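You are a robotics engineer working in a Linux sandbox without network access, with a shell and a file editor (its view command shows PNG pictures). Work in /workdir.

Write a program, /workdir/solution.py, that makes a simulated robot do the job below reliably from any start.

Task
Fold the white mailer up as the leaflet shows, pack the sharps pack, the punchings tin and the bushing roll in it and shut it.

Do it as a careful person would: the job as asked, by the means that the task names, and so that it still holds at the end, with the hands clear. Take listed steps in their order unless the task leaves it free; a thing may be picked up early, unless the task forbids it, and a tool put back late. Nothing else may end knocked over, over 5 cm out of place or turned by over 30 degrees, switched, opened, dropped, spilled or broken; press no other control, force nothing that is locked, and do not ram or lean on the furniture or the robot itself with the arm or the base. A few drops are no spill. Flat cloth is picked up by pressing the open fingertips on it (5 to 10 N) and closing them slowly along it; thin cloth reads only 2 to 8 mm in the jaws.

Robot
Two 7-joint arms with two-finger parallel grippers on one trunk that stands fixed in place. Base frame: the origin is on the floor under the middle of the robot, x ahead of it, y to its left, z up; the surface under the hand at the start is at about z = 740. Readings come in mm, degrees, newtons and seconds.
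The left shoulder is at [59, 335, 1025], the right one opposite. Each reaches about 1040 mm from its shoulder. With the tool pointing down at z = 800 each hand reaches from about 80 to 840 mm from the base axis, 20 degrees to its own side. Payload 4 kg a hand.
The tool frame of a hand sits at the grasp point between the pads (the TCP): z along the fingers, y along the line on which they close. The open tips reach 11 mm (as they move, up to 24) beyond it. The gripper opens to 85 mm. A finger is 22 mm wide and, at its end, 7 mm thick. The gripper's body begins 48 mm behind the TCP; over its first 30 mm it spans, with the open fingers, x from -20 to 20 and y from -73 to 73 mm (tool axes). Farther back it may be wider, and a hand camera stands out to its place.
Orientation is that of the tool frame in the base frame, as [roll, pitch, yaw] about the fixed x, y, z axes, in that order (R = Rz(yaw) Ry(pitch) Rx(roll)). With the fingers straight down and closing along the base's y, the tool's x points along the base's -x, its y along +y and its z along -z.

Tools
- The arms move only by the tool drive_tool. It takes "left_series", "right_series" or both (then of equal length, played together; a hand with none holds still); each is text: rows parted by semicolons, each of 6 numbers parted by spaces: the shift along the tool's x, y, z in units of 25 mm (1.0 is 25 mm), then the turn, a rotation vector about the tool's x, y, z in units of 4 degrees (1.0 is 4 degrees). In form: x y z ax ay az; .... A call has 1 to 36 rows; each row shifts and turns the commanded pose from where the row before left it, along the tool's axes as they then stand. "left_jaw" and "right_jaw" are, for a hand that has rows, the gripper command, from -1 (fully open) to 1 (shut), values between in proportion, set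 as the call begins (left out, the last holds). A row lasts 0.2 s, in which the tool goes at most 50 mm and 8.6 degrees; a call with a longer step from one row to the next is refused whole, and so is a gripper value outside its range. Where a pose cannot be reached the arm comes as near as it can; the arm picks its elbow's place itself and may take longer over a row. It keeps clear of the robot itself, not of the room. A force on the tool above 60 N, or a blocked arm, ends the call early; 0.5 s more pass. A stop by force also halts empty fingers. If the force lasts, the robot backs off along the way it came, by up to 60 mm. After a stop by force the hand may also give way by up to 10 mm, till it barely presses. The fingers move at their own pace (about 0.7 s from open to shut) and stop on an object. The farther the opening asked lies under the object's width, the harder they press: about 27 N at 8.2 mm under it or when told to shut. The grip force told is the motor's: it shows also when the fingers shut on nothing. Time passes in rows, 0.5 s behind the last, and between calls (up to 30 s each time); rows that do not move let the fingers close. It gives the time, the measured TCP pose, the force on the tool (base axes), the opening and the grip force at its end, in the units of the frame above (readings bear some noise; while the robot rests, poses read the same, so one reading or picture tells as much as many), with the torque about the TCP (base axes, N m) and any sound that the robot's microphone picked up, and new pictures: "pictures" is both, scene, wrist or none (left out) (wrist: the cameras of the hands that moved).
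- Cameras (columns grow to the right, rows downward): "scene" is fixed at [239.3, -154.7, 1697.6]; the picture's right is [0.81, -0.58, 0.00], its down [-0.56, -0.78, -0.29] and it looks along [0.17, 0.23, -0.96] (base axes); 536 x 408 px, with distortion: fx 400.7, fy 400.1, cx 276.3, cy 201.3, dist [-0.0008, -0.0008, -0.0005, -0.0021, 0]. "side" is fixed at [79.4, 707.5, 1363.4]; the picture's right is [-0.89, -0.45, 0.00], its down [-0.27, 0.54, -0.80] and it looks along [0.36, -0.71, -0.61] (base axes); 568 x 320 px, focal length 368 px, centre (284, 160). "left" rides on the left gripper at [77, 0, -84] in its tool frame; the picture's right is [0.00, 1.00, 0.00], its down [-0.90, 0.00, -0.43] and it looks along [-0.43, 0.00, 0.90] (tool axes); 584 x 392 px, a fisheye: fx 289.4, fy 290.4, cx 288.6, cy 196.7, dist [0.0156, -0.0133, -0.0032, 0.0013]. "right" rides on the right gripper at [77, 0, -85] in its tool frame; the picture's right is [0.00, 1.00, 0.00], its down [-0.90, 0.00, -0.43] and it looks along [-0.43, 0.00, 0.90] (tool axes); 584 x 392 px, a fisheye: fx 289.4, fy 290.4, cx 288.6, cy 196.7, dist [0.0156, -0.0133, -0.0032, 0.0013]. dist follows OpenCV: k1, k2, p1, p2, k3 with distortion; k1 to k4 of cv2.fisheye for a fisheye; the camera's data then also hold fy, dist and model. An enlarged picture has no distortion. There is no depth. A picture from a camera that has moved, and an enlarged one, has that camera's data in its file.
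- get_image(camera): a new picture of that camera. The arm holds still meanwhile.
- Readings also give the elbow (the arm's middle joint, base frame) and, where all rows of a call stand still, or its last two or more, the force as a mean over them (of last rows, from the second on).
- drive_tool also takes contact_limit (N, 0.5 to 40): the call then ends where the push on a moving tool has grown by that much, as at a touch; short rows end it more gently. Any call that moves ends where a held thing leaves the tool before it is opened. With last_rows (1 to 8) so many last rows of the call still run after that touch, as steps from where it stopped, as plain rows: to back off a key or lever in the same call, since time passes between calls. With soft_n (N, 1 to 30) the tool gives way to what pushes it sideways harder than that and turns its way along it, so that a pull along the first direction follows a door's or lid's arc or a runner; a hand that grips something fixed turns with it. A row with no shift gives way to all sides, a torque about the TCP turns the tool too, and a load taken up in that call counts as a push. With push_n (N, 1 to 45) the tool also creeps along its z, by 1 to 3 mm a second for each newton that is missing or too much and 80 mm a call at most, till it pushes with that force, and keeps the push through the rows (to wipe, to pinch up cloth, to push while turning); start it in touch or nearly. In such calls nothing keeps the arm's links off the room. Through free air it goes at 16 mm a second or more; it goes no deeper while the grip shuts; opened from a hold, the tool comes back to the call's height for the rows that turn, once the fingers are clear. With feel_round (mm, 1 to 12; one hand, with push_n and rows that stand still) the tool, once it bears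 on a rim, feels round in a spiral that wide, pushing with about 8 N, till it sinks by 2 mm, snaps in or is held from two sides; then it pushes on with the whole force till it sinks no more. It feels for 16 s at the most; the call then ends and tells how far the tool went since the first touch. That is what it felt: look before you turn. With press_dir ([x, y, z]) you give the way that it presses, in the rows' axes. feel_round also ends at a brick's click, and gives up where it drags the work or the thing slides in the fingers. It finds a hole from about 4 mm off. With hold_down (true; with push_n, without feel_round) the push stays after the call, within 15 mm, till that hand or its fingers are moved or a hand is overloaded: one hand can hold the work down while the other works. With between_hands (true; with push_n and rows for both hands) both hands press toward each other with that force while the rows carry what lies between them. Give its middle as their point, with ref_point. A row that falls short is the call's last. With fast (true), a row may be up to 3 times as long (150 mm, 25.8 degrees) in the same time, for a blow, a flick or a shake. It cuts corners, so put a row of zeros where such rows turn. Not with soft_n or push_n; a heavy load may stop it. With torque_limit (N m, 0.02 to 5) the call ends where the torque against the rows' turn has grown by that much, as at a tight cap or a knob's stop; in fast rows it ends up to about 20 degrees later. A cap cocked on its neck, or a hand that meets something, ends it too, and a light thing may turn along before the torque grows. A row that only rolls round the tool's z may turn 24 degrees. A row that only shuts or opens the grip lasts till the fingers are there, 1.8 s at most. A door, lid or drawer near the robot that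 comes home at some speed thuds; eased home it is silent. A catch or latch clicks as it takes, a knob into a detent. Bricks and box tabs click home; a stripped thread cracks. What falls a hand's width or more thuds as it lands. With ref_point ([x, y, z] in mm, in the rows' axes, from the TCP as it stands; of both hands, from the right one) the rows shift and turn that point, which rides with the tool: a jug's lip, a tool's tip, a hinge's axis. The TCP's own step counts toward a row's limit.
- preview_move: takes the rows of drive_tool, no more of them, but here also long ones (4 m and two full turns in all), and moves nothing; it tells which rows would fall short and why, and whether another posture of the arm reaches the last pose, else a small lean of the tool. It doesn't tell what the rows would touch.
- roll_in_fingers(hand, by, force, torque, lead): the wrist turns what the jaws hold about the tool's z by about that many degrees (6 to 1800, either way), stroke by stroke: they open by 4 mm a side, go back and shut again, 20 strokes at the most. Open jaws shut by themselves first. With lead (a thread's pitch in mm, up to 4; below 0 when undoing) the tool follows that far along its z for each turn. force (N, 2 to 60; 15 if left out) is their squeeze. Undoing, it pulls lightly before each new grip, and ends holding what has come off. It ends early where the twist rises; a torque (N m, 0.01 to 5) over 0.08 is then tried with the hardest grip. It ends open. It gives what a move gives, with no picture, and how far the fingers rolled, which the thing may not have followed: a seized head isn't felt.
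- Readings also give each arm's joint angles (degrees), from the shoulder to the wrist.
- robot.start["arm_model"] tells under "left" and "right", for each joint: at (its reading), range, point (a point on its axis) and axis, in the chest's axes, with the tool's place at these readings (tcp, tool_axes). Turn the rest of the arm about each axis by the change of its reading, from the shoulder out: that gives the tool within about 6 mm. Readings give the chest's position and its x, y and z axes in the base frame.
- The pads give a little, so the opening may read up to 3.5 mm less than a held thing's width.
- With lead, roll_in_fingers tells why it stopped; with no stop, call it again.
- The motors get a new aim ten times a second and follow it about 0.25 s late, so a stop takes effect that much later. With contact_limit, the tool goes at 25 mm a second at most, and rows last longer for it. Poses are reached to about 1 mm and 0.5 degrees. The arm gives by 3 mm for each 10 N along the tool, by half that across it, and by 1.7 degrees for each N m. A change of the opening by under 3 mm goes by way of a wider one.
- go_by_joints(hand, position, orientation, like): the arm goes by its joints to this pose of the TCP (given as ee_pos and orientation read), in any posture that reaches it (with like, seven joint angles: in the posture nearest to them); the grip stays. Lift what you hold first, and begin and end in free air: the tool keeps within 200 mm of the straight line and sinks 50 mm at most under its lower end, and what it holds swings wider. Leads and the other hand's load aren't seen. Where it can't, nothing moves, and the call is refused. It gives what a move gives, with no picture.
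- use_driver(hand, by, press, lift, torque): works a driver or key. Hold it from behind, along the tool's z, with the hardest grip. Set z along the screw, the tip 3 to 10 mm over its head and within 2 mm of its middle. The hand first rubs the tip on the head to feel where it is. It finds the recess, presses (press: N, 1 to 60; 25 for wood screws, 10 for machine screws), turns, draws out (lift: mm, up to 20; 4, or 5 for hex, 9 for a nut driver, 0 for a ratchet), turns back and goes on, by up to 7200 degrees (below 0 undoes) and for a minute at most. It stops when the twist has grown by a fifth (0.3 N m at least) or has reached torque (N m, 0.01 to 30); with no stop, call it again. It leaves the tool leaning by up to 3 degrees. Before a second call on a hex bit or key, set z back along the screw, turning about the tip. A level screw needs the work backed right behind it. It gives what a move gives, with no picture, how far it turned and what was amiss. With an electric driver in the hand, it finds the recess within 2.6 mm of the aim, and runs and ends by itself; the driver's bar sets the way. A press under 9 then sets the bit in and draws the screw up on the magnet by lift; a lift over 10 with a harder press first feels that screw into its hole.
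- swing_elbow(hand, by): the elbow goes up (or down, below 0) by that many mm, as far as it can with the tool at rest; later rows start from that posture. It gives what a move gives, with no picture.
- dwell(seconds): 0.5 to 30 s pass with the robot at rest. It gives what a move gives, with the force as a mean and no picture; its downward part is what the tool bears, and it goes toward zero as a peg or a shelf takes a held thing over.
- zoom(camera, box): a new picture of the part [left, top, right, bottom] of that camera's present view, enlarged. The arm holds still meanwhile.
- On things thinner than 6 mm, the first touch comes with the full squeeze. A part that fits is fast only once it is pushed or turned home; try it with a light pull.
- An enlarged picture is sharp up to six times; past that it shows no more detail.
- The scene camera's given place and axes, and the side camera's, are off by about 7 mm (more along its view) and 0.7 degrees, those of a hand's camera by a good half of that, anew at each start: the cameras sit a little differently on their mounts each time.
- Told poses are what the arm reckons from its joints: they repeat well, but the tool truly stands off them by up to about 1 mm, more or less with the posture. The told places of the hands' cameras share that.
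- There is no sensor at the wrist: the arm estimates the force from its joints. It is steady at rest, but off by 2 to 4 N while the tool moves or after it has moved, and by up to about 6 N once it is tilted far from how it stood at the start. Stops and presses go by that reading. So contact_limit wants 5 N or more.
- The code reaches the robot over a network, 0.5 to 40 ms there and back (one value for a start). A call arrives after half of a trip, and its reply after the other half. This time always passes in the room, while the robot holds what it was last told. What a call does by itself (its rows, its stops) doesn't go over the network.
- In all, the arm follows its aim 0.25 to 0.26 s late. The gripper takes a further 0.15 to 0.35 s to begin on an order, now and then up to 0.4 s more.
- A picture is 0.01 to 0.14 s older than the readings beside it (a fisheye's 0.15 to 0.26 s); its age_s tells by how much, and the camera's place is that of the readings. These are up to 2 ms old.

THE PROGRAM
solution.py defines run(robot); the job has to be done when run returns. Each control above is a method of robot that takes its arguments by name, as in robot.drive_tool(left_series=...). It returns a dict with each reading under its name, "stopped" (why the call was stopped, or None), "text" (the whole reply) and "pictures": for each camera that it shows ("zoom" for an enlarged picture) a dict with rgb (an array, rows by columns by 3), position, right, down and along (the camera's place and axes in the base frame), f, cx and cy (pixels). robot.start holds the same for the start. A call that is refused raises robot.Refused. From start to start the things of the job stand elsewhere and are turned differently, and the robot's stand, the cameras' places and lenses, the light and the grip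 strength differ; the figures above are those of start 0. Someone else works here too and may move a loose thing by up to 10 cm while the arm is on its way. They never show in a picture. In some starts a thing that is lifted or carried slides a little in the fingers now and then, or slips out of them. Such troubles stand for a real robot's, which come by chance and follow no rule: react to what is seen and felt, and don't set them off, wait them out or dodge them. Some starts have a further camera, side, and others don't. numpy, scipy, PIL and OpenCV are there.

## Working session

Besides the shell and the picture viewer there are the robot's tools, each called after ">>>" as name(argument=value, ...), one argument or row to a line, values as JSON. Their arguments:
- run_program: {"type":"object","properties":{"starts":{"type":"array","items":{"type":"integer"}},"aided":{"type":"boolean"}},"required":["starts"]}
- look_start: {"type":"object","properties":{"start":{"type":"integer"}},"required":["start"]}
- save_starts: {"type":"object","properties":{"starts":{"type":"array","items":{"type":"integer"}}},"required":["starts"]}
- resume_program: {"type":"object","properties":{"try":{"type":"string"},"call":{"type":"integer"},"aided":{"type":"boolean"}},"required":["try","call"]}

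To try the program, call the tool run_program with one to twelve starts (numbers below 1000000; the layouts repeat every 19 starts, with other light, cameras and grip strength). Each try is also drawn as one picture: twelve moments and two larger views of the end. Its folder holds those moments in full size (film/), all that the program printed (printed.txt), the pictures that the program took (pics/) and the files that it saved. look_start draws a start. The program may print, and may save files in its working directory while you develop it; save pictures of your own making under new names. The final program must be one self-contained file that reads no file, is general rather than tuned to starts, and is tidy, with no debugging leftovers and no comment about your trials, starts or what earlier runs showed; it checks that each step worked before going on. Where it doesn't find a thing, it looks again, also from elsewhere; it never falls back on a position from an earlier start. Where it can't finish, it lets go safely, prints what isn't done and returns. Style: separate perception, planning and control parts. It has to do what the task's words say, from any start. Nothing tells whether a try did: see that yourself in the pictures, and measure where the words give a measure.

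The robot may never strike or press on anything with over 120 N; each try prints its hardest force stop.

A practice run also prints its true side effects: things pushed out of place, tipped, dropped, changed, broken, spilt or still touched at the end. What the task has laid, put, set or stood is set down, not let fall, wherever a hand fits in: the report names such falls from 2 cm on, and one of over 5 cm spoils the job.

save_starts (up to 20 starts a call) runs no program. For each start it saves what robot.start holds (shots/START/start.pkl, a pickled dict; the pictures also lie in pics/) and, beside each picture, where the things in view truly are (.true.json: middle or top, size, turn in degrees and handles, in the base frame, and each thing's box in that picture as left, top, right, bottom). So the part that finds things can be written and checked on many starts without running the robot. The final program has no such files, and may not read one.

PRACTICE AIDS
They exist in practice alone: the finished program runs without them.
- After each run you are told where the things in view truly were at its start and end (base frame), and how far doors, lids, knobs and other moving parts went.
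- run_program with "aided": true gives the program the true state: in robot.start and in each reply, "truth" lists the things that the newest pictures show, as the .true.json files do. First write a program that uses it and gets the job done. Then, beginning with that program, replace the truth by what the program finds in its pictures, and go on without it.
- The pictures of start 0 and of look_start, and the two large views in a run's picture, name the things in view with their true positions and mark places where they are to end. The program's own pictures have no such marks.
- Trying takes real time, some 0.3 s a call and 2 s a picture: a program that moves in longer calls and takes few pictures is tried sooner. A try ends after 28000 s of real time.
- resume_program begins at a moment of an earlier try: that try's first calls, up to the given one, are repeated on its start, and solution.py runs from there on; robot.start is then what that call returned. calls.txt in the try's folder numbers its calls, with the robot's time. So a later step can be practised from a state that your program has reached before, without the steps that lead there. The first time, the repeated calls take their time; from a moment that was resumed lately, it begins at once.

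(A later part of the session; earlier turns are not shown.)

View /tmp/ends063.png

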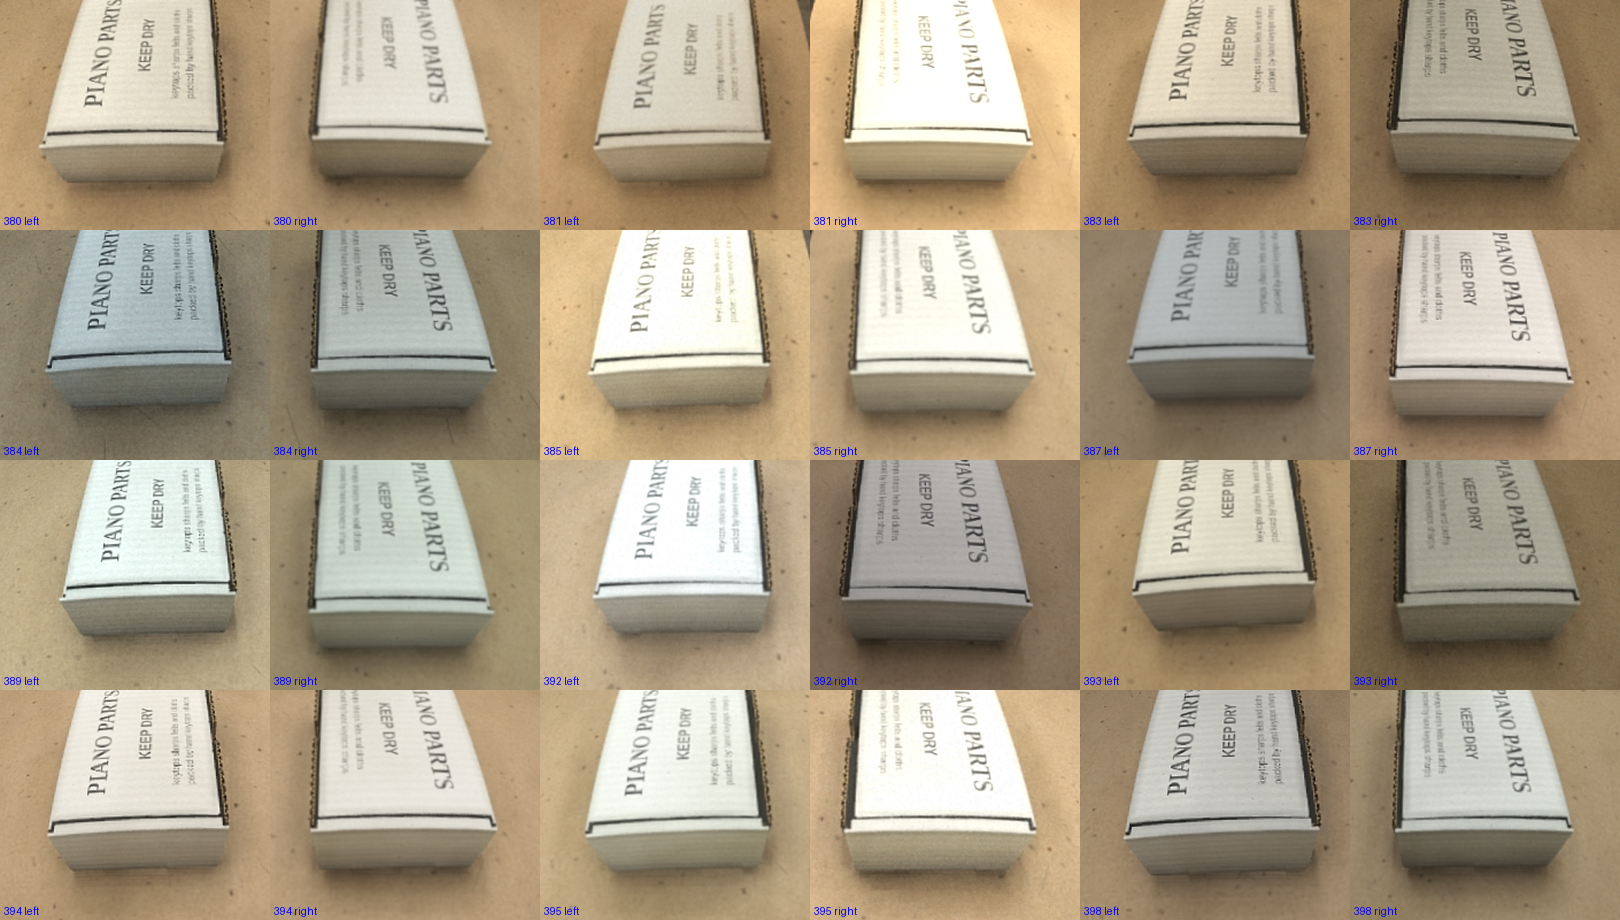

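View /workdir/runs/063_start384/film.png

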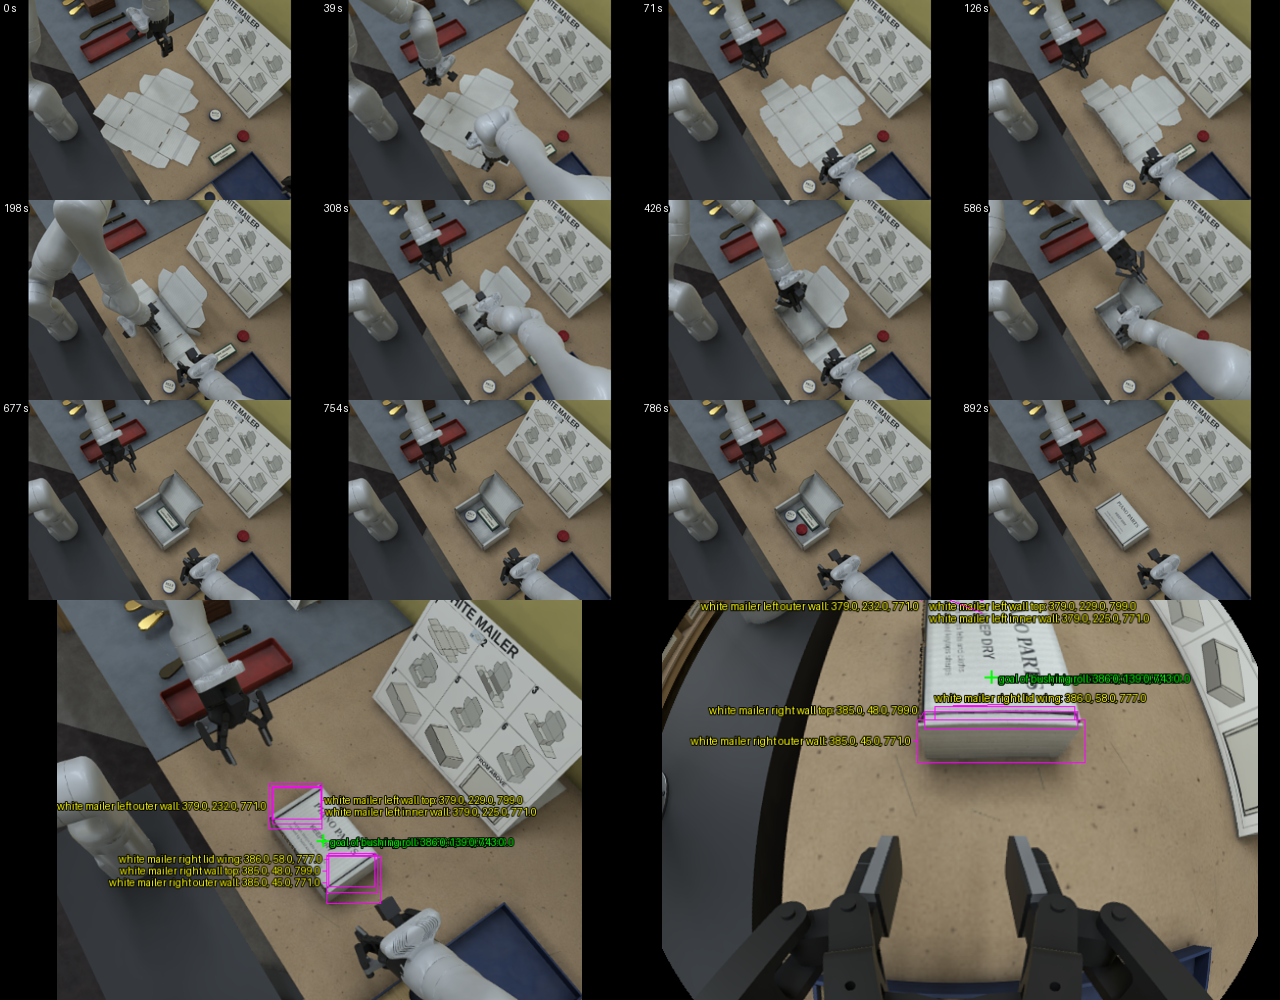

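>>> run_program(
  starts=[382,386,388,390,391,396,397],
)

```text
start 382: the program ran to its end; ended at 905 s after 593 calls; force stops 0; side effects: none; picture: runs/064_start382/film.png
truly, at the start (base frame, mm): white mailer middle [439.0, 148.0, 741.0], turned -57.0 degrees; sharps pack middle [375.0, -114.0, 748.0], turned -76.0 degrees; white mailer inside top [442.0, 150.0, 743.0], turned -57.0 degrees; punchings tin middle [589.0, -165.0, 749.0], turned -10.0 degrees; bushing roll middle [505.0, -149.0, 748.0], turned -35.0 degrees; white mailer back wall middle [513.0, 196.0, 741.0], turned to -0.0 degrees (shut 90.0, open 0.0); care kit case middle [467.0, -345.0, 754.0], turned -90.0 degrees; white mailer lid middle [585.0, 243.0, 741.0], turned to -0.0 degrees (shut 90.0, open 0.0); white mailer left back ear middle [449.0, 293.0, 741.0], turned to 0.0 degrees (shut 90.0, open 0.0); white mailer left lid wing middle [530.0, 330.0, 741.0], turned to 0.0 degrees (shut 90.0, open 0.0); white mailer right back ear middle [575.0, 98.0, 741.0], turned to 0.0 degrees (shut 90.0, open 0.0); white mailer left outer wall middle [372.0, 251.0, 741.0], turned to -0.0 degrees (shut 90.0, open 0.0); white mailer right lid wing middle [643.0, 157.0, 741.0], turned to 0.0 degrees (shut 90.0, open 0.0); white mailer left wall top middle [355.0, 278.0, 741.0], turned to 0.0 degrees (shut 90.0, open 0.0); white mailer right outer wall middle [505.0, 45.0, 741.0], turned to -0.0 degrees (shut 90.0, open 0.0); white mailer tuck flap middle [655.0, 288.0, 741.0], turned to -0.0 degrees (shut 90.0, open 0.0)
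truly, at the end (base frame, mm): white mailer middle [410.0, 155.0, 741.0], turned -90.0 degrees; sharps pack middle [441.0, 154.0, 751.0], turned -90.0 degrees; white mailer inside top [414.0, 155.0, 743.0], turned -90.0 degrees; bushing roll middle [393.0, 132.0, 751.0], turned -25.0 degrees; white mailer right wall top middle [410.0, 64.0, 800.0], turned to 90.0 degrees (shut 90.0, open 0.0); white mailer left wall top middle [409.0, 245.0, 799.0], turned to 92.9 degrees (shut 90.0, open 0.0); white mailer right front ear middle [377.0, 64.0, 770.0], turned to 89.5 degrees (shut 90.0, open 0.0); white mailer right outer wall middle [411.0, 61.0, 771.0], turned to 89.5 degrees (shut 90.0, open 0.0); white mailer left outer wall middle [409.0, 248.0, 771.0], turned to 89.5 degrees (shut 90.0, open 0.0); white mailer left front ear middle [375.0, 244.0, 770.0], turned to 89.5 degrees (shut 90.0, open 0.0); white mailer right inner wall middle [410.0, 68.0, 771.0], turned to 89.3 degrees (shut 90.0, open 0.0); white mailer right lid wing middle [410.0, 75.0, 777.0], turned to 95.9 degrees (shut 90.0, open 0.0); white mailer left inner wall middle [409.0, 241.0, 771.0], turned to 86.4 degrees (shut 90.0, open 0.0); white mailer left lid wing middle [408.0, 234.0, 777.0], turned to 96.4 degrees (shut 90.0, open 0.0); white mailer right back ear middle [443.0, 65.0, 769.0], turned to 89.5 degrees (shut 90.0, open 0.0); white mailer left back ear middle [441.0, 245.0, 769.0], turned to 89.5 degrees (shut 90.0, open 0.0)
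truly, parts that move: white mailer back wall turns from 90 (shut) to 0 (open) degrees: -0 at the start, -0 to 158.9 on the way, 91.3 at the end; white mailer lid turns from 90 (shut) to 0 (open) degrees: -0 at the start, -65.9 to 89.6 on the way, 89.6 at the end; white mailer left back ear turns from 90 (shut) to 0 (open) degrees: 0 at the start, -71.5 to 156.2 on the way, 89.5 at the end; white mailer left lid wing turns from 90 (shut) to 0 (open) degrees: 0 at the start, -0.3 to 165.7 on the way, 96.4 at the end; white mailer right back ear turns from 90 (shut) to 0 (open) degrees: 0 at the start, -71.5 to 155.8 on the way, 89.5 at the end; white mailer left outer wall turns from 90 (shut) to 0 (open) degrees: -0 at the start, -0 to 90.4 on the way, 89.5 at the end; white mailer right lid wing turns from 90 (shut) to 0 (open) degrees: 0 at the start, -0.2 to 164.7 on the way, 95.9 at the end; white mailer left wall top turns from 90 (shut) to 0 (open) degrees: 0 at the start, -1.5 to 99.9 on the way, 92.9 at the end
Could not shut the lid: it did not stay down
The mailer is folded, packed and shut.

start 386: the program ran to its end; ended at 801 s after 559 calls; force stops 0; side effects: none; picture: runs/064_start386/film.png
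truly, at the start (base frame, mm): white mailer middle [445.0, 15.0, 741.0], turned -83.0 degrees; sharps pack middle [455.0, -265.0, 748.0], turned -119.0 degrees; white mailer inside top [449.0, 15.0, 743.0], turned -83.0 degrees; punchings tin middle [337.0, -213.0, 749.0], turned -15.0 degrees; bushing roll middle [562.0, -224.0, 748.0], turned 79.0 degrees; white mailer front wall middle [358.0, 5.0, 741.0], turned to 0.0 degrees (shut 90.0, open 0.0); white mailer left front ear middle [346.0, 120.0, 741.0], turned to -0.0 degrees (shut 90.0, open 0.0); white mailer left outer wall middle [431.0, 137.0, 741.0], turned to -0.0 degrees (shut 90.0, open 0.0); white mailer right inner wall middle [467.0, -171.0, 741.0], turned to 0.0 degrees (shut 90.0, open 0.0); care kit case middle [517.0, -445.0, 754.0], turned -90.0 degrees; white mailer left wall top middle [428.0, 169.0, 741.0], turned to 0.0 degrees (shut 90.0, open 0.0); white mailer right front ear middle [373.0, -110.0, 741.0], turned to -0.0 degrees (shut 90.0, open 0.0); white mailer right wall top middle [463.0, -139.0, 741.0], turned to 0.0 degrees (shut 90.0, open 0.0); white mailer left inner wall middle [424.0, 200.0, 741.0], turned to 0.0 degrees (shut 90.0, open 0.0); white mailer back wall middle [533.0, 25.0, 741.0], turned to -0.0 degrees (shut 90.0, open 0.0); white mailer left back ear middle [518.0, 140.0, 741.0], turned to 0.0 degrees (shut 90.0, open 0.0)
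truly, at the end (base frame, mm): white mailer middle [426.0, 54.0, 741.0], turned -89.0 degrees; sharps pack middle [457.0, 54.0, 751.0], turned -89.0 degrees; white mailer inside top [430.0, 54.0, 743.0], turned -89.0 degrees; punchings tin middle [407.0, 100.0, 752.0], turned 32.0 degrees; bushing roll middle [410.0, 31.0, 751.0], turned 102.0 degrees; white mailer right wall top middle [428.0, -36.0, 800.0], turned to 89.7 degrees (shut 90.0, open 0.0); white mailer left wall top middle [425.0, 144.0, 800.0], turned to 90.3 degrees (shut 90.0, open 0.0); white mailer right front ear middle [395.0, -37.0, 769.0], turned to 89.5 degrees (shut 90.0, open 0.0); white mailer right outer wall middle [428.0, -39.0, 771.0], turned to 89.5 degrees (shut 90.0, open 0.0); white mailer left outer wall middle [425.0, 148.0, 771.0], turned to 89.5 degrees (shut 90.0, open 0.0); white mailer left front ear middle [392.0, 144.0, 769.0], turned to 89.5 degrees (shut 90.0, open 0.0); white mailer right inner wall middle [428.0, -32.0, 771.0], turned to 89.6 degrees (shut 90.0, open 0.0); white mailer left inner wall middle [425.0, 140.0, 771.0], turned to 89.0 degrees (shut 90.0, open 0.0); white mailer right lid wing middle [430.0, -26.0, 777.0], turned to 96.1 degrees (shut 90.0, open 0.0); white mailer left lid wing middle [427.0, 134.0, 777.0], turned to 95.8 degrees (shut 90.0, open 0.0); white mailer left back ear middle [458.0, 145.0, 770.0], turned to 89.5 degrees (shut 90.0, open 0.0)
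truly, parts that move: white mailer front wall turns from 90 (shut) to 0 (open) degrees: 0 at the start, 0 to 151.7 on the way, 89.5 at the end; white mailer left front ear turns from 90 (shut) to 0 (open) degrees: -0 at the start, -47.6 to 155.1 on the way, 89.5 at the end; white mailer left outer wall turns from 90 (shut) to 0 (open) degrees: -0 at the start, -0 to 90.5 on the way, 89.5 at the end; white mailer right inner wall turns from 90 (shut) to 0 (open) degrees: 0 at the start, 0 to 109.4 on the way, 89.6 at the end; white mailer left wall top turns from 90 (shut) to 0 (open) degrees: 0 at the start, -1.9 to 99.7 on the way, 90.3 at the end; white mailer right front ear turns from 90 (shut) to 0 (open) degrees: -0 at the start, -47.6 to 156.9 on the way, 89.5 at the end; white mailer right wall top turns from 90 (shut) to 0 (open) degrees: 0 at the start, -0.8 to 99.2 on the way, 89.7 at the end; white mailer left inner wall turns from 90 (shut) to 0 (open) degrees: 0 at the start, 0 to 109.5 on the way, 89 at the end
The mailer is folded, packed and shut.

start 388: the program ran to its end; ended at 651 s after 440 calls; force stops 0; side effects: none; picture: runs/064_start388/film.png
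truly, at the start (base frame, mm): white mailer middle [360.0, 107.0, 741.0], turned -103.0 degrees; sharps pack middle [584.0, -197.0, 748.0], turned 155.0 degrees; white mailer inside top [364.0, 106.0, 743.0], turned -103.0 degrees; punchings tin middle [461.0, -174.0, 749.0], turned 123.0 degrees; bushing roll middle [331.0, -191.0, 748.0], turned 127.0 degrees; white mailer back wall middle [446.0, 87.0, 741.0], turned to -0.0 degrees (shut 90.0, open 0.0); white mailer left back ear middle [471.0, 200.0, 741.0], turned to 0.0 degrees (shut 90.0, open 0.0); white mailer lid middle [530.0, 67.0, 741.0], turned to -0.0 degrees (shut 90.0, open 0.0); white mailer left lid wing middle [555.0, 168.0, 741.0], turned to 0.0 degrees (shut 90.0, open 0.0); white mailer left outer wall middle [388.0, 226.0, 741.0], turned to -0.0 degrees (shut 90.0, open 0.0); white mailer right back ear middle [419.0, -26.0, 741.0], turned to 0.0 degrees (shut 90.0, open 0.0); white mailer left wall top middle [396.0, 258.0, 741.0], turned to 0.0 degrees (shut 90.0, open 0.0); care kit case middle [467.0, -395.0, 754.0], turned -90.0 degrees; white mailer right lid wing middle [508.0, -33.0, 741.0], turned to 0.0 degrees (shut 90.0, open 0.0); white mailer right outer wall middle [333.0, -12.0, 741.0], turned to -0.0 degrees (shut 90.0, open 0.0); white mailer front wall middle [275.0, 127.0, 741.0], turned to 0.0 degrees (shut 90.0, open 0.0)
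truly, at the end (base frame, mm): white mailer middle [397.0, 98.0, 741.0], turned -90.0 degrees; sharps pack middle [427.0, 96.0, 751.0], turned 90.0 degrees; white mailer inside top [401.0, 98.0, 743.0], turned -90.0 degrees; punchings tin middle [461.0, -174.0, 749.0], turned 123.0 degrees; bushing roll middle [331.0, -191.0, 748.0], turned 127.0 degrees; white mailer left wall top middle [397.0, 188.0, 800.0], turned to 89.8 degrees (shut 90.0, open 0.0); white mailer right wall top middle [396.0, 8.0, 800.0], turned to 90.5 degrees (shut 90.0, open 0.0); white mailer left front ear middle [363.0, 188.0, 771.0], turned to 89.5 degrees (shut 90.0, open 0.0); white mailer left outer wall middle [397.0, 192.0, 771.0], turned to 89.5 degrees (shut 90.0, open 0.0); white mailer right front ear middle [362.0, 8.0, 771.0], turned to 89.5 degrees (shut 90.0, open 0.0); white mailer right outer wall middle [396.0, 5.0, 771.0], turned to 89.5 degrees (shut 90.0, open 0.0); white mailer left inner wall middle [397.0, 184.0, 771.0], turned to 89.5 degrees (shut 90.0, open 0.0); white mailer right inner wall middle [396.0, 12.0, 771.0], turned to 88.8 degrees (shut 90.0, open 0.0); white mailer right back ear middle [430.0, 8.0, 770.0], turned to 89.5 degrees (shut 90.0, open 0.0); white mailer left back ear middle [431.0, 188.0, 770.0], turned to 89.5 degrees (shut 90.0, open 0.0); white mailer right lid wing middle [472.0, 18.0, 860.0], turned to 95.5 degrees (shut 90.0, open 0.0)
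truly, parts that move: white mailer back wall turns from 90 (shut) to 0 (open) degrees: -0 at the start, -0 to 158.7 on the way, 87.8 at the end; white mailer left back ear turns from 90 (shut) to 0 (open) degrees: 0 at the start, -39.4 to 160.2 on the way, 89.5 at the end; white mailer lid turns from 90 (shut) to 0 (open) degrees: -0 at the start, -65.8 to -0 on the way, -31.1 at the end; white mailer left lid wing turns from 90 (shut) to 0 (open) degrees: 0 at the start, 0 to 164.1 on the way, 95.7 at the end; white mailer left outer wall turns from 90 (shut) to 0 (open) degrees: -0 at the start, -0 to 90.5 on the way, 89.5 at the end; white mailer right back ear turns from 90 (shut) to 0 (open) degrees: 0 at the start, -71.1 to 155.7 on the way, 89.5 at the end; white mailer left wall top turns from 90 (shut) to 0 (open) degrees: 0 at the start, 0 to 99.3 on the way, 89.8 at the end; white mailer right lid wing turns from 90 (shut) to 0 (open) degrees: 0 at the start, -0.3 to 164 on the way, 95.5 at the end
Could not pack the punchings tin: the fingers have no room round it
Could not pack the punchings tin: the fingers have no room round it
Could not pack the punchings tin: the fingers have no room round it
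Could not pack the punchings tin: the fingers have no room round it
Not done: pack the punchings tin; pack the bushing roll; shut the lid

start 390: the program ran to its end; ended at 844 s after 575 calls; force stops 0; side effects: none; picture: runs/064_start390/film.png
truly, at the start (base frame, mm): white mailer middle [482.0, 26.0, 741.0], turned -81.0 degrees; sharps pack middle [668.0, -239.0, 748.0], turned -158.0 degrees; white mailer inside top [486.0, 27.0, 743.0], turned -81.0 degrees; punchings tin middle [369.0, -191.0, 749.0], turned 174.0 degrees; bushing roll middle [652.0, -148.0, 748.0], turned 136.0 degrees; white mailer left back ear middle [550.0, 154.0, 741.0], turned to 0.0 degrees (shut 90.0, open 0.0); white mailer left outer wall middle [464.0, 147.0, 741.0], turned to -0.0 degrees (shut 90.0, open 0.0); white mailer left wall top middle [459.0, 179.0, 741.0], turned to 0.0 degrees (shut 90.0, open 0.0); white mailer left inner wall middle [454.0, 211.0, 741.0], turned to 0.0 degrees (shut 90.0, open 0.0); white mailer left lid wing middle [640.0, 156.0, 741.0], turned to 0.0 degrees (shut 90.0, open 0.0); white mailer back wall middle [570.0, 40.0, 741.0], turned to -0.0 degrees (shut 90.0, open 0.0); white mailer left front ear middle [379.0, 128.0, 741.0], turned to -0.0 degrees (shut 90.0, open 0.0); care kit case middle [517.0, -395.0, 754.0], turned -90.0 degrees; white mailer lid middle [655.0, 53.0, 741.0], turned to -0.0 degrees (shut 90.0, open 0.0); white mailer front wall middle [396.0, 13.0, 741.0], turned to 0.0 degrees (shut 90.0, open 0.0); white mailer tuck flap middle [737.0, 66.0, 741.0], turned to -0.0 degrees (shut 90.0, open 0.0)
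truly, at the end (base frame, mm): white mailer middle [421.0, 104.0, 741.0], turned -90.0 degrees; sharps pack middle [453.0, 104.0, 751.0], turned -90.0 degrees; white mailer inside top [425.0, 104.0, 743.0], turned -90.0 degrees; punchings tin middle [402.0, 152.0, 752.0], turned -172.0 degrees; bushing roll middle [403.0, 80.0, 751.0], turned 143.0 degrees; white mailer right wall top middle [421.0, 14.0, 799.0], turned to 92.5 degrees (shut 90.0, open 0.0); white mailer left wall top middle [420.0, 194.0, 799.0], turned to 92.5 degrees (shut 90.0, open 0.0); white mailer right front ear middle [387.0, 14.0, 771.0], turned to 89.5 degrees (shut 90.0, open 0.0); white mailer right outer wall middle [421.0, 10.0, 771.0], turned to 89.5 degrees (shut 90.0, open 0.0); white mailer left front ear middle [386.0, 194.0, 771.0], turned to 89.7 degrees (shut 90.0, open 0.0); white mailer left outer wall middle [420.0, 198.0, 771.0], turned to 89.5 degrees (shut 90.0, open 0.0); white mailer right inner wall middle [421.0, 18.0, 771.0], turned to 86.8 degrees (shut 90.0, open 0.0); white mailer right lid wing middle [421.0, 23.0, 777.0], turned to 93.7 degrees (shut 90.0, open 0.0); white mailer left inner wall middle [420.0, 190.0, 771.0], turned to 86.8 degrees (shut 90.0, open 0.0); white mailer left lid wing middle [420.0, 185.0, 777.0], turned to 93.9 degrees (shut 90.0, open 0.0); white mailer right back ear middle [454.0, 14.0, 769.0], turned to 89.5 degrees (shut 90.0, open 0.0)
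truly, parts that move: white mailer left back ear turns from 90 (shut) to 0 (open) degrees: 0 at the start, -39 to 155.9 on the way, 89.5 at the end; white mailer left outer wall turns from 90 (shut) to 0 (open) degrees: -0 at the start, -0 to 90.5 on the way, 89.5 at the end; white mailer left wall top turns from 90 (shut) to 0 (open) degrees: 0 at the start, -0.5 to 99.4 on the way, 92.5 at the end; white mailer left inner wall turns from 90 (shut) to 0 (open) degrees: 0 at the start, 0 to 110.6 on the way, 86.8 at the end; white mailer left lid wing turns from 90 (shut) to 0 (open) degrees: 0 at the start, 0 to 161.5 on the way, 93.9 at the end; white mailer back wall turns from 90 (shut) to 0 (open) degrees: -0 at the start, -0 to 158.6 on the way, 91.2 at the end; white mailer left front ear turns from 90 (shut) to 0 (open) degrees: -0 at the start, -27.9 to 156.9 on the way, 89.7 at the end; white mailer lid turns from 90 (shut) to 0 (open) degrees: -0 at the start, -65.7 to 89.5 on the way, 89.5 at the end
The mailer is folded, packed and shut.

start 391: the program ran to its end; ended at 841 s after 584 calls; force stops 0; side effects: none; picture: runs/064_start391/film.png
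truly, at the start (base frame, mm): white mailer middle [402.0, 73.0, 741.0], turned -73.0 degrees; sharps pack middle [559.0, -151.0, 748.0], turned -101.0 degrees; white mailer inside top [405.0, 74.0, 743.0], turned -73.0 degrees; punchings tin middle [357.0, -168.0, 749.0], turned -164.0 degrees; bushing roll middle [642.0, -177.0, 748.0], turned -127.0 degrees; white mailer left lid wing middle [539.0, 224.0, 741.0], turned to 0.0 degrees (shut 90.0, open 0.0); white mailer left back ear middle [450.0, 210.0, 741.0], turned to 0.0 degrees (shut 90.0, open 0.0); white mailer lid middle [568.0, 125.0, 741.0], turned to -0.0 degrees (shut 90.0, open 0.0); white mailer back wall middle [486.0, 99.0, 741.0], turned to -0.0 degrees (shut 90.0, open 0.0); white mailer left outer wall middle [365.0, 190.0, 741.0], turned to -0.0 degrees (shut 90.0, open 0.0); white mailer left wall top middle [356.0, 221.0, 741.0], turned to 0.0 degrees (shut 90.0, open 0.0); white mailer tuck flap middle [647.0, 149.0, 741.0], turned to -0.0 degrees (shut 90.0, open 0.0); white mailer left inner wall middle [346.0, 251.0, 741.0], turned to 0.0 degrees (shut 90.0, open 0.0); care kit case middle [467.0, -345.0, 754.0], turned -90.0 degrees; white mailer right lid wing middle [600.0, 26.0, 741.0], turned to 0.0 degrees (shut 90.0, open 0.0); white mailer right back ear middle [519.0, -12.0, 741.0], turned to 0.0 degrees (shut 90.0, open 0.0)
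truly, at the end (base frame, mm): white mailer middle [400.0, 127.0, 741.0], turned -90.0 degrees; sharps pack middle [433.0, 125.0, 751.0], turned -90.0 degrees; white mailer inside top [404.0, 127.0, 743.0], turned -90.0 degrees; punchings tin middle [382.0, 175.0, 752.0], turned -154.0 degrees; bushing roll middle [383.0, 105.0, 751.0], turned -108.0 degrees; white mailer right wall top middle [400.0, 37.0, 799.0], turned to 91.7 degrees (shut 90.0, open 0.0); white mailer left wall top middle [400.0, 218.0, 799.0], turned to 92.9 degrees (shut 90.0, open 0.0); white mailer right outer wall middle [400.0, 34.0, 771.0], turned to 89.5 degrees (shut 90.0, open 0.0); white mailer right front ear middle [367.0, 37.0, 769.0], turned to 89.5 degrees (shut 90.0, open 0.0); white mailer left outer wall middle [400.0, 221.0, 771.0], turned to 89.5 degrees (shut 90.0, open 0.0); white mailer left front ear middle [367.0, 217.0, 769.0], turned to 89.5 degrees (shut 90.0, open 0.0); white mailer right inner wall middle [400.0, 41.0, 771.0], turned to 87.6 degrees (shut 90.0, open 0.0); white mailer right lid wing middle [402.0, 48.0, 776.0], turned to 95.7 degrees (shut 90.0, open 0.0); white mailer left inner wall middle [400.0, 214.0, 771.0], turned to 86.4 degrees (shut 90.0, open 0.0); white mailer left lid wing middle [402.0, 208.0, 776.0], turned to 93.9 degrees (shut 90.0, open 0.0); white mailer right back ear middle [434.0, 37.0, 770.0], turned to 89.5 degrees (shut 90.0, open 0.0)
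truly, parts that move: white mailer left lid wing turns from 90 (shut) to 0 (open) degrees: 0 at the start, -0.1 to 161.2 on the way, 93.9 at the end; white mailer left back ear turns from 90 (shut) to 0 (open) degrees: 0 at the start, -36 to 156.4 on the way, 89.5 at the end; white mailer lid turns from 90 (shut) to 0 (open) degrees: -0 at the start, -64.6 to 93.1 on the way, 93.1 at the end; white mailer back wall turns from 90 (shut) to 0 (open) degrees: -0 at the start, -0 to 157.2 on the way, 89 at the end; white mailer left outer wall turns from 90 (shut) to 0 (open) degrees: -0 at the start, -0 to 90.4 on the way, 89.5 at the end; white mailer left wall top turns from 90 (shut) to 0 (open) degrees: 0 at the start, -1.3 to 99.5 on the way, 92.9 at the end; white mailer tuck flap turns from 90 (shut) to 0 (open) degrees: -0 at the start, -0 to 102.2 on the way, 86.2 at the end; white mailer left inner wall turns from 90 (shut) to 0 (open) degrees: 0 at the start, 0 to 110.2 on the way, 86.4 at the end
Could not fold up the front wall: its edge slipped off the finger
Could not pack the sharps pack: it slipped out of the fingers
The mailer is folded, packed and shut.

start 396: the program ran to its end; ended at 822 s after 554 calls; force stops 0; side effects: none; picture: runs/064_start396/film.png
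truly, at the start (base frame, mm): white mailer middle [417.0, 6.0, 741.0], turned -89.0 degrees; sharps pack middle [529.0, -246.0, 748.0], turned 19.0 degrees; white mailer inside top [421.0, 6.0, 743.0], turned -89.0 degrees; punchings tin middle [417.0, -279.0, 749.0], turned 54.0 degrees; bushing roll middle [653.0, -235.0, 748.0], turned 136.0 degrees; care kit case middle [517.0, -445.0, 754.0], turned -90.0 degrees; white mailer left outer wall middle [415.0, 128.0, 741.0], turned to -0.0 degrees (shut 90.0, open 0.0); white mailer left back ear middle [502.0, 123.0, 741.0], turned to 0.0 degrees (shut 90.0, open 0.0); white mailer left wall top middle [415.0, 161.0, 741.0], turned to 0.0 degrees (shut 90.0, open 0.0); white mailer left inner wall middle [414.0, 193.0, 741.0], turned to 0.0 degrees (shut 90.0, open 0.0); white mailer back wall middle [505.0, 7.0, 741.0], turned to -0.0 degrees (shut 90.0, open 0.0); small cleaner bottle middle [587.0, -650.0, 786.0], turned -90.0 degrees; white mailer left front ear middle [329.0, 120.0, 741.0], turned to -0.0 degrees (shut 90.0, open 0.0); white mailer left lid wing middle [591.0, 112.0, 741.0], turned to 0.0 degrees (shut 90.0, open 0.0); white mailer front wall middle [329.0, 4.0, 741.0], turned to 0.0 degrees (shut 90.0, open 0.0); white mailer lid middle [592.0, 9.0, 741.0], turned to -0.0 degrees (shut 90.0, open 0.0)
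truly, at the end (base frame, mm): white mailer middle [417.0, 50.0, 741.0], turned -91.0 degrees; sharps pack middle [449.0, 49.0, 751.0], turned 89.0 degrees; white mailer inside top [421.0, 50.0, 743.0], turned -91.0 degrees; punchings tin middle [401.0, 98.0, 752.0], turned 79.0 degrees; bushing roll middle [400.0, 28.0, 751.0], turned 161.0 degrees; white mailer right wall top middle [416.0, -40.0, 799.0], turned to 92.4 degrees (shut 90.0, open 0.0); white mailer left wall top middle [418.0, 141.0, 799.0], turned to 92.6 degrees (shut 90.0, open 0.0); white mailer right outer wall middle [416.0, -43.0, 771.0], turned to 89.5 degrees (shut 90.0, open 0.0); white mailer right front ear middle [382.0, -39.0, 770.0], turned to 89.5 degrees (shut 90.0, open 0.0); white mailer left front ear middle [385.0, 141.0, 770.0], turned to 89.5 degrees (shut 90.0, open 0.0); white mailer left outer wall middle [418.0, 144.0, 771.0], turned to 89.5 degrees (shut 90.0, open 0.0); white mailer right inner wall middle [416.0, -36.0, 771.0], turned to 86.9 degrees (shut 90.0, open 0.0); white mailer right lid wing middle [416.0, -29.0, 777.0], turned to 95.7 degrees (shut 90.0, open 0.0); white mailer left inner wall middle [418.0, 137.0, 771.0], turned to 86.7 degrees (shut 90.0, open 0.0); white mailer left lid wing middle [418.0, 130.0, 777.0], turned to 95.7 degrees (shut 90.0, open 0.0); white mailer right back ear middle [448.0, -40.0, 769.0], turned to 89.5 degrees (shut 90.0, open 0.0)
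truly, parts that move: white mailer left outer wall turns from 90 (shut) to 0 (open) degrees: -0 at the start, -0 to 90.5 on the way, 89.5 at the end; white mailer left back ear turns from 90 (shut) to 0 (open) degrees: 0 at the start, -37.8 to 156.1 on the way, 89.5 at the end; white mailer left wall top turns from 90 (shut) to 0 (open) degrees: 0 at the start, -2.1 to 99.5 on the way, 92.6 at the end; white mailer left inner wall turns from 90 (shut) to 0 (open) degrees: 0 at the start, 0 to 110.2 on the way, 86.7 at the end; white mailer back wall turns from 90 (shut) to 0 (open) degrees: -0 at the start, -0 to 157.9 on the way, 91.3 at the end; white mailer left front ear turns from 90 (shut) to 0 (open) degrees: -0 at the start, -39.2 to 160.8 on the way, 89.5 at the end; white mailer left lid wing turns from 90 (shut) to 0 (open) degrees: 0 at the start, -0.2 to 164.7 on the way, 95.7 at the end; white mailer front wall turns from 90 (shut) to 0 (open) degrees: 0 at the start, 0 to 149.6 on the way, 88.2 at the end
The mailer is folded, packed and shut.

start 397: the program ran to its end; ended at 838 s after 570 calls; force stops 0; side effects: none; picture: runs/064_start397/film.png
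truly, at the start (base frame, mm): white mailer middle [482.0, 139.0, 741.0], turned -60.0 degrees; sharps pack middle [680.0, -163.0, 748.0], turned 104.0 degrees; white mailer inside top [486.0, 141.0, 743.0], turned -60.0 degrees; punchings tin middle [467.0, -131.0, 749.0], turned 73.0 degrees; bushing roll middle [350.0, -57.0, 748.0], turned 17.0 degrees; care kit case middle [517.0, -345.0, 754.0], turned -90.0 degrees; white mailer left back ear middle [500.0, 283.0, 741.0], turned to 0.0 degrees (shut 90.0, open 0.0); white mailer back wall middle [559.0, 183.0, 741.0], turned to -0.0 degrees (shut 90.0, open 0.0); white mailer left outer wall middle [421.0, 246.0, 741.0], turned to -0.0 degrees (shut 90.0, open 0.0); white mailer left wall top middle [405.0, 274.0, 741.0], turned to 0.0 degrees (shut 90.0, open 0.0); white mailer right inner wall middle [575.0, -22.0, 741.0], turned to 0.0 degrees (shut 90.0, open 0.0); white mailer right front ear middle [465.0, -4.0, 741.0], turned to -0.0 degrees (shut 90.0, open 0.0); white mailer left lid wing middle [583.0, 317.0, 741.0], turned to 0.0 degrees (shut 90.0, open 0.0); white mailer left inner wall middle [389.0, 301.0, 741.0], turned to 0.0 degrees (shut 90.0, open 0.0); white mailer lid middle [634.0, 226.0, 741.0], turned to -0.0 degrees (shut 90.0, open 0.0); white mailer right wall top middle [559.0, 5.0, 741.0], turned to 0.0 degrees (shut 90.0, open 0.0)
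truly, at the end (base frame, mm): white mailer middle [422.0, 155.0, 741.0], turned -90.0 degrees; sharps pack middle [455.0, 155.0, 751.0], turned 90.0 degrees; white mailer inside top [426.0, 155.0, 743.0], turned -90.0 degrees; punchings tin middle [406.0, 201.0, 752.0], turned 81.0 degrees; bushing roll middle [407.0, 133.0, 751.0], turned -3.0 degrees; white mailer right wall top middle [423.0, 65.0, 800.0], turned to 87.2 degrees (shut 90.0, open 0.0); white mailer left wall top middle [422.0, 245.0, 799.0], turned to 92.2 degrees (shut 90.0, open 0.0); white mailer right front ear middle [389.0, 65.0, 770.0], turned to 89.5 degrees (shut 90.0, open 0.0); white mailer right outer wall middle [423.0, 61.0, 771.0], turned to 89.5 degrees (shut 90.0, open 0.0); white mailer left outer wall middle [422.0, 249.0, 771.0], turned to 89.5 degrees (shut 90.0, open 0.0); white mailer left front ear middle [388.0, 245.0, 770.0], turned to 89.5 degrees (shut 90.0, open 0.0); white mailer right inner wall middle [423.0, 69.0, 771.0], turned to 92.1 degrees (shut 90.0, open 0.0); white mailer right lid wing middle [426.0, 74.0, 777.0], turned to 93.6 degrees (shut 90.0, open 0.0); white mailer left inner wall middle [422.0, 241.0, 771.0], turned to 87.1 degrees (shut 90.0, open 0.0); white mailer left lid wing middle [425.0, 236.0, 777.0], turned to 93.7 degrees (shut 90.0, open 0.0); white mailer right back ear middle [457.0, 65.0, 770.0], turned to 89.5 degrees (shut 90.0, open 0.0)
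truly, parts that move: white mailer left back ear turns from 90 (shut) to 0 (open) degrees: 0 at the start, -72.1 to 159.5 on the way, 89.5 at the end; white mailer back wall turns from 90 (shut) to 0 (open) degrees: -0 at the start, -0 to 159.1 on the way, 87.7 at the end; white mailer left outer wall turns from 90 (shut) to 0 (open) degrees: -0 at the start, -0 to 90.5 on the way, 89.5 at the end; white mailer left wall top turns from 90 (shut) to 0 (open) degrees: 0 at the start, -1.1 to 99.3 on the way, 92.2 at the end; white mailer right inner wall turns from 90 (shut) to 0 (open) degrees: 0 at the start, 0 to 109.1 on the way, 92.1 at the end; white mailer right front ear turns from 90 (shut) to 0 (open) degrees: -0 at the start, -42.8 to 157.8 on the way, 89.5 at the end; white mailer left lid wing turns from 90 (shut) to 0 (open) degrees: 0 at the start, -0.1 to 161.2 on the way, 93.7 at the end; white mailer left inner wall turns from 90 (shut) to 0 (open) degrees: 0 at the start, 0 to 108.6 on the way, 87.1 at the end
The mailer is folded, packed and shut.
```

```bash
cd /workdir; ls runs/064_start388; cat runs/064_start388/printed.txt; tail -30 runs/064_start388/calls.txt; ls runs/064_start388/pics | tail -40
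```

```text
calls.txt
film
film.png
pics
printed.txt
solution.py
Could not pack the punchings tin: the fingers have no room round it
Could not pack the punchings tin: the fingers have no room round it
Could not pack the punchings tin: the fingers have no room round it
Could not pack the punchings tin: the fingers have no room round it
Not done: pack the punchings tin; pack the bushing roll; shut the lid
411 632.5 s get_image
412 634.0 s drive_tool
413 635.4 s drive_tool
414 636.4 s dwell
415 636.4 s get_image
416 636.5 s get_image
417 637.6 s dwell
418 637.7 s get_image
419 637.7 s get_image
420 637.8 s get_image
421 639.3 s drive_tool
422 640.6 s drive_tool
423 641.7 s dwell
424 641.7 s get_image
425 641.7 s get_image
426 642.9 s dwell
427 642.9 s get_image
428 643.0 s get_image
429 643.0 s get_image
430 644.6 s drive_tool
431 645.9 s drive_tool
432 647.0 s dwell
433 647.0 s get_image
434 647.0 s get_image
435 648.2 s dwell
436 648.2 s get_image
437 648.2 s get_image
438 648.3 s get_image
439 649.9 s drive_tool
440 651.2 s drive_tool
451_left.json
451_left.png
452_right.json
452_right.png
454_scene.json
454_scene.png
455_left.json
455_left.png
456_right.json
456_right.png
460_left.json
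460_left.png
461_right.json
461_right.png
463_scene.json
463_scene.png
464_left.json
464_left.png
465_right.json
465_right.png
469_left.json
469_left.png
470_right.json
470_right.png
472_scene.json
472_scene.png
473_left.json
473_left.png
474_right.json
474_right.png
478_left.json
478_left.png
479_right.json
479_right.png
481_scene.json
481_scene.png
482_left.json
482_left.png
483_right.json
483_right.png
```

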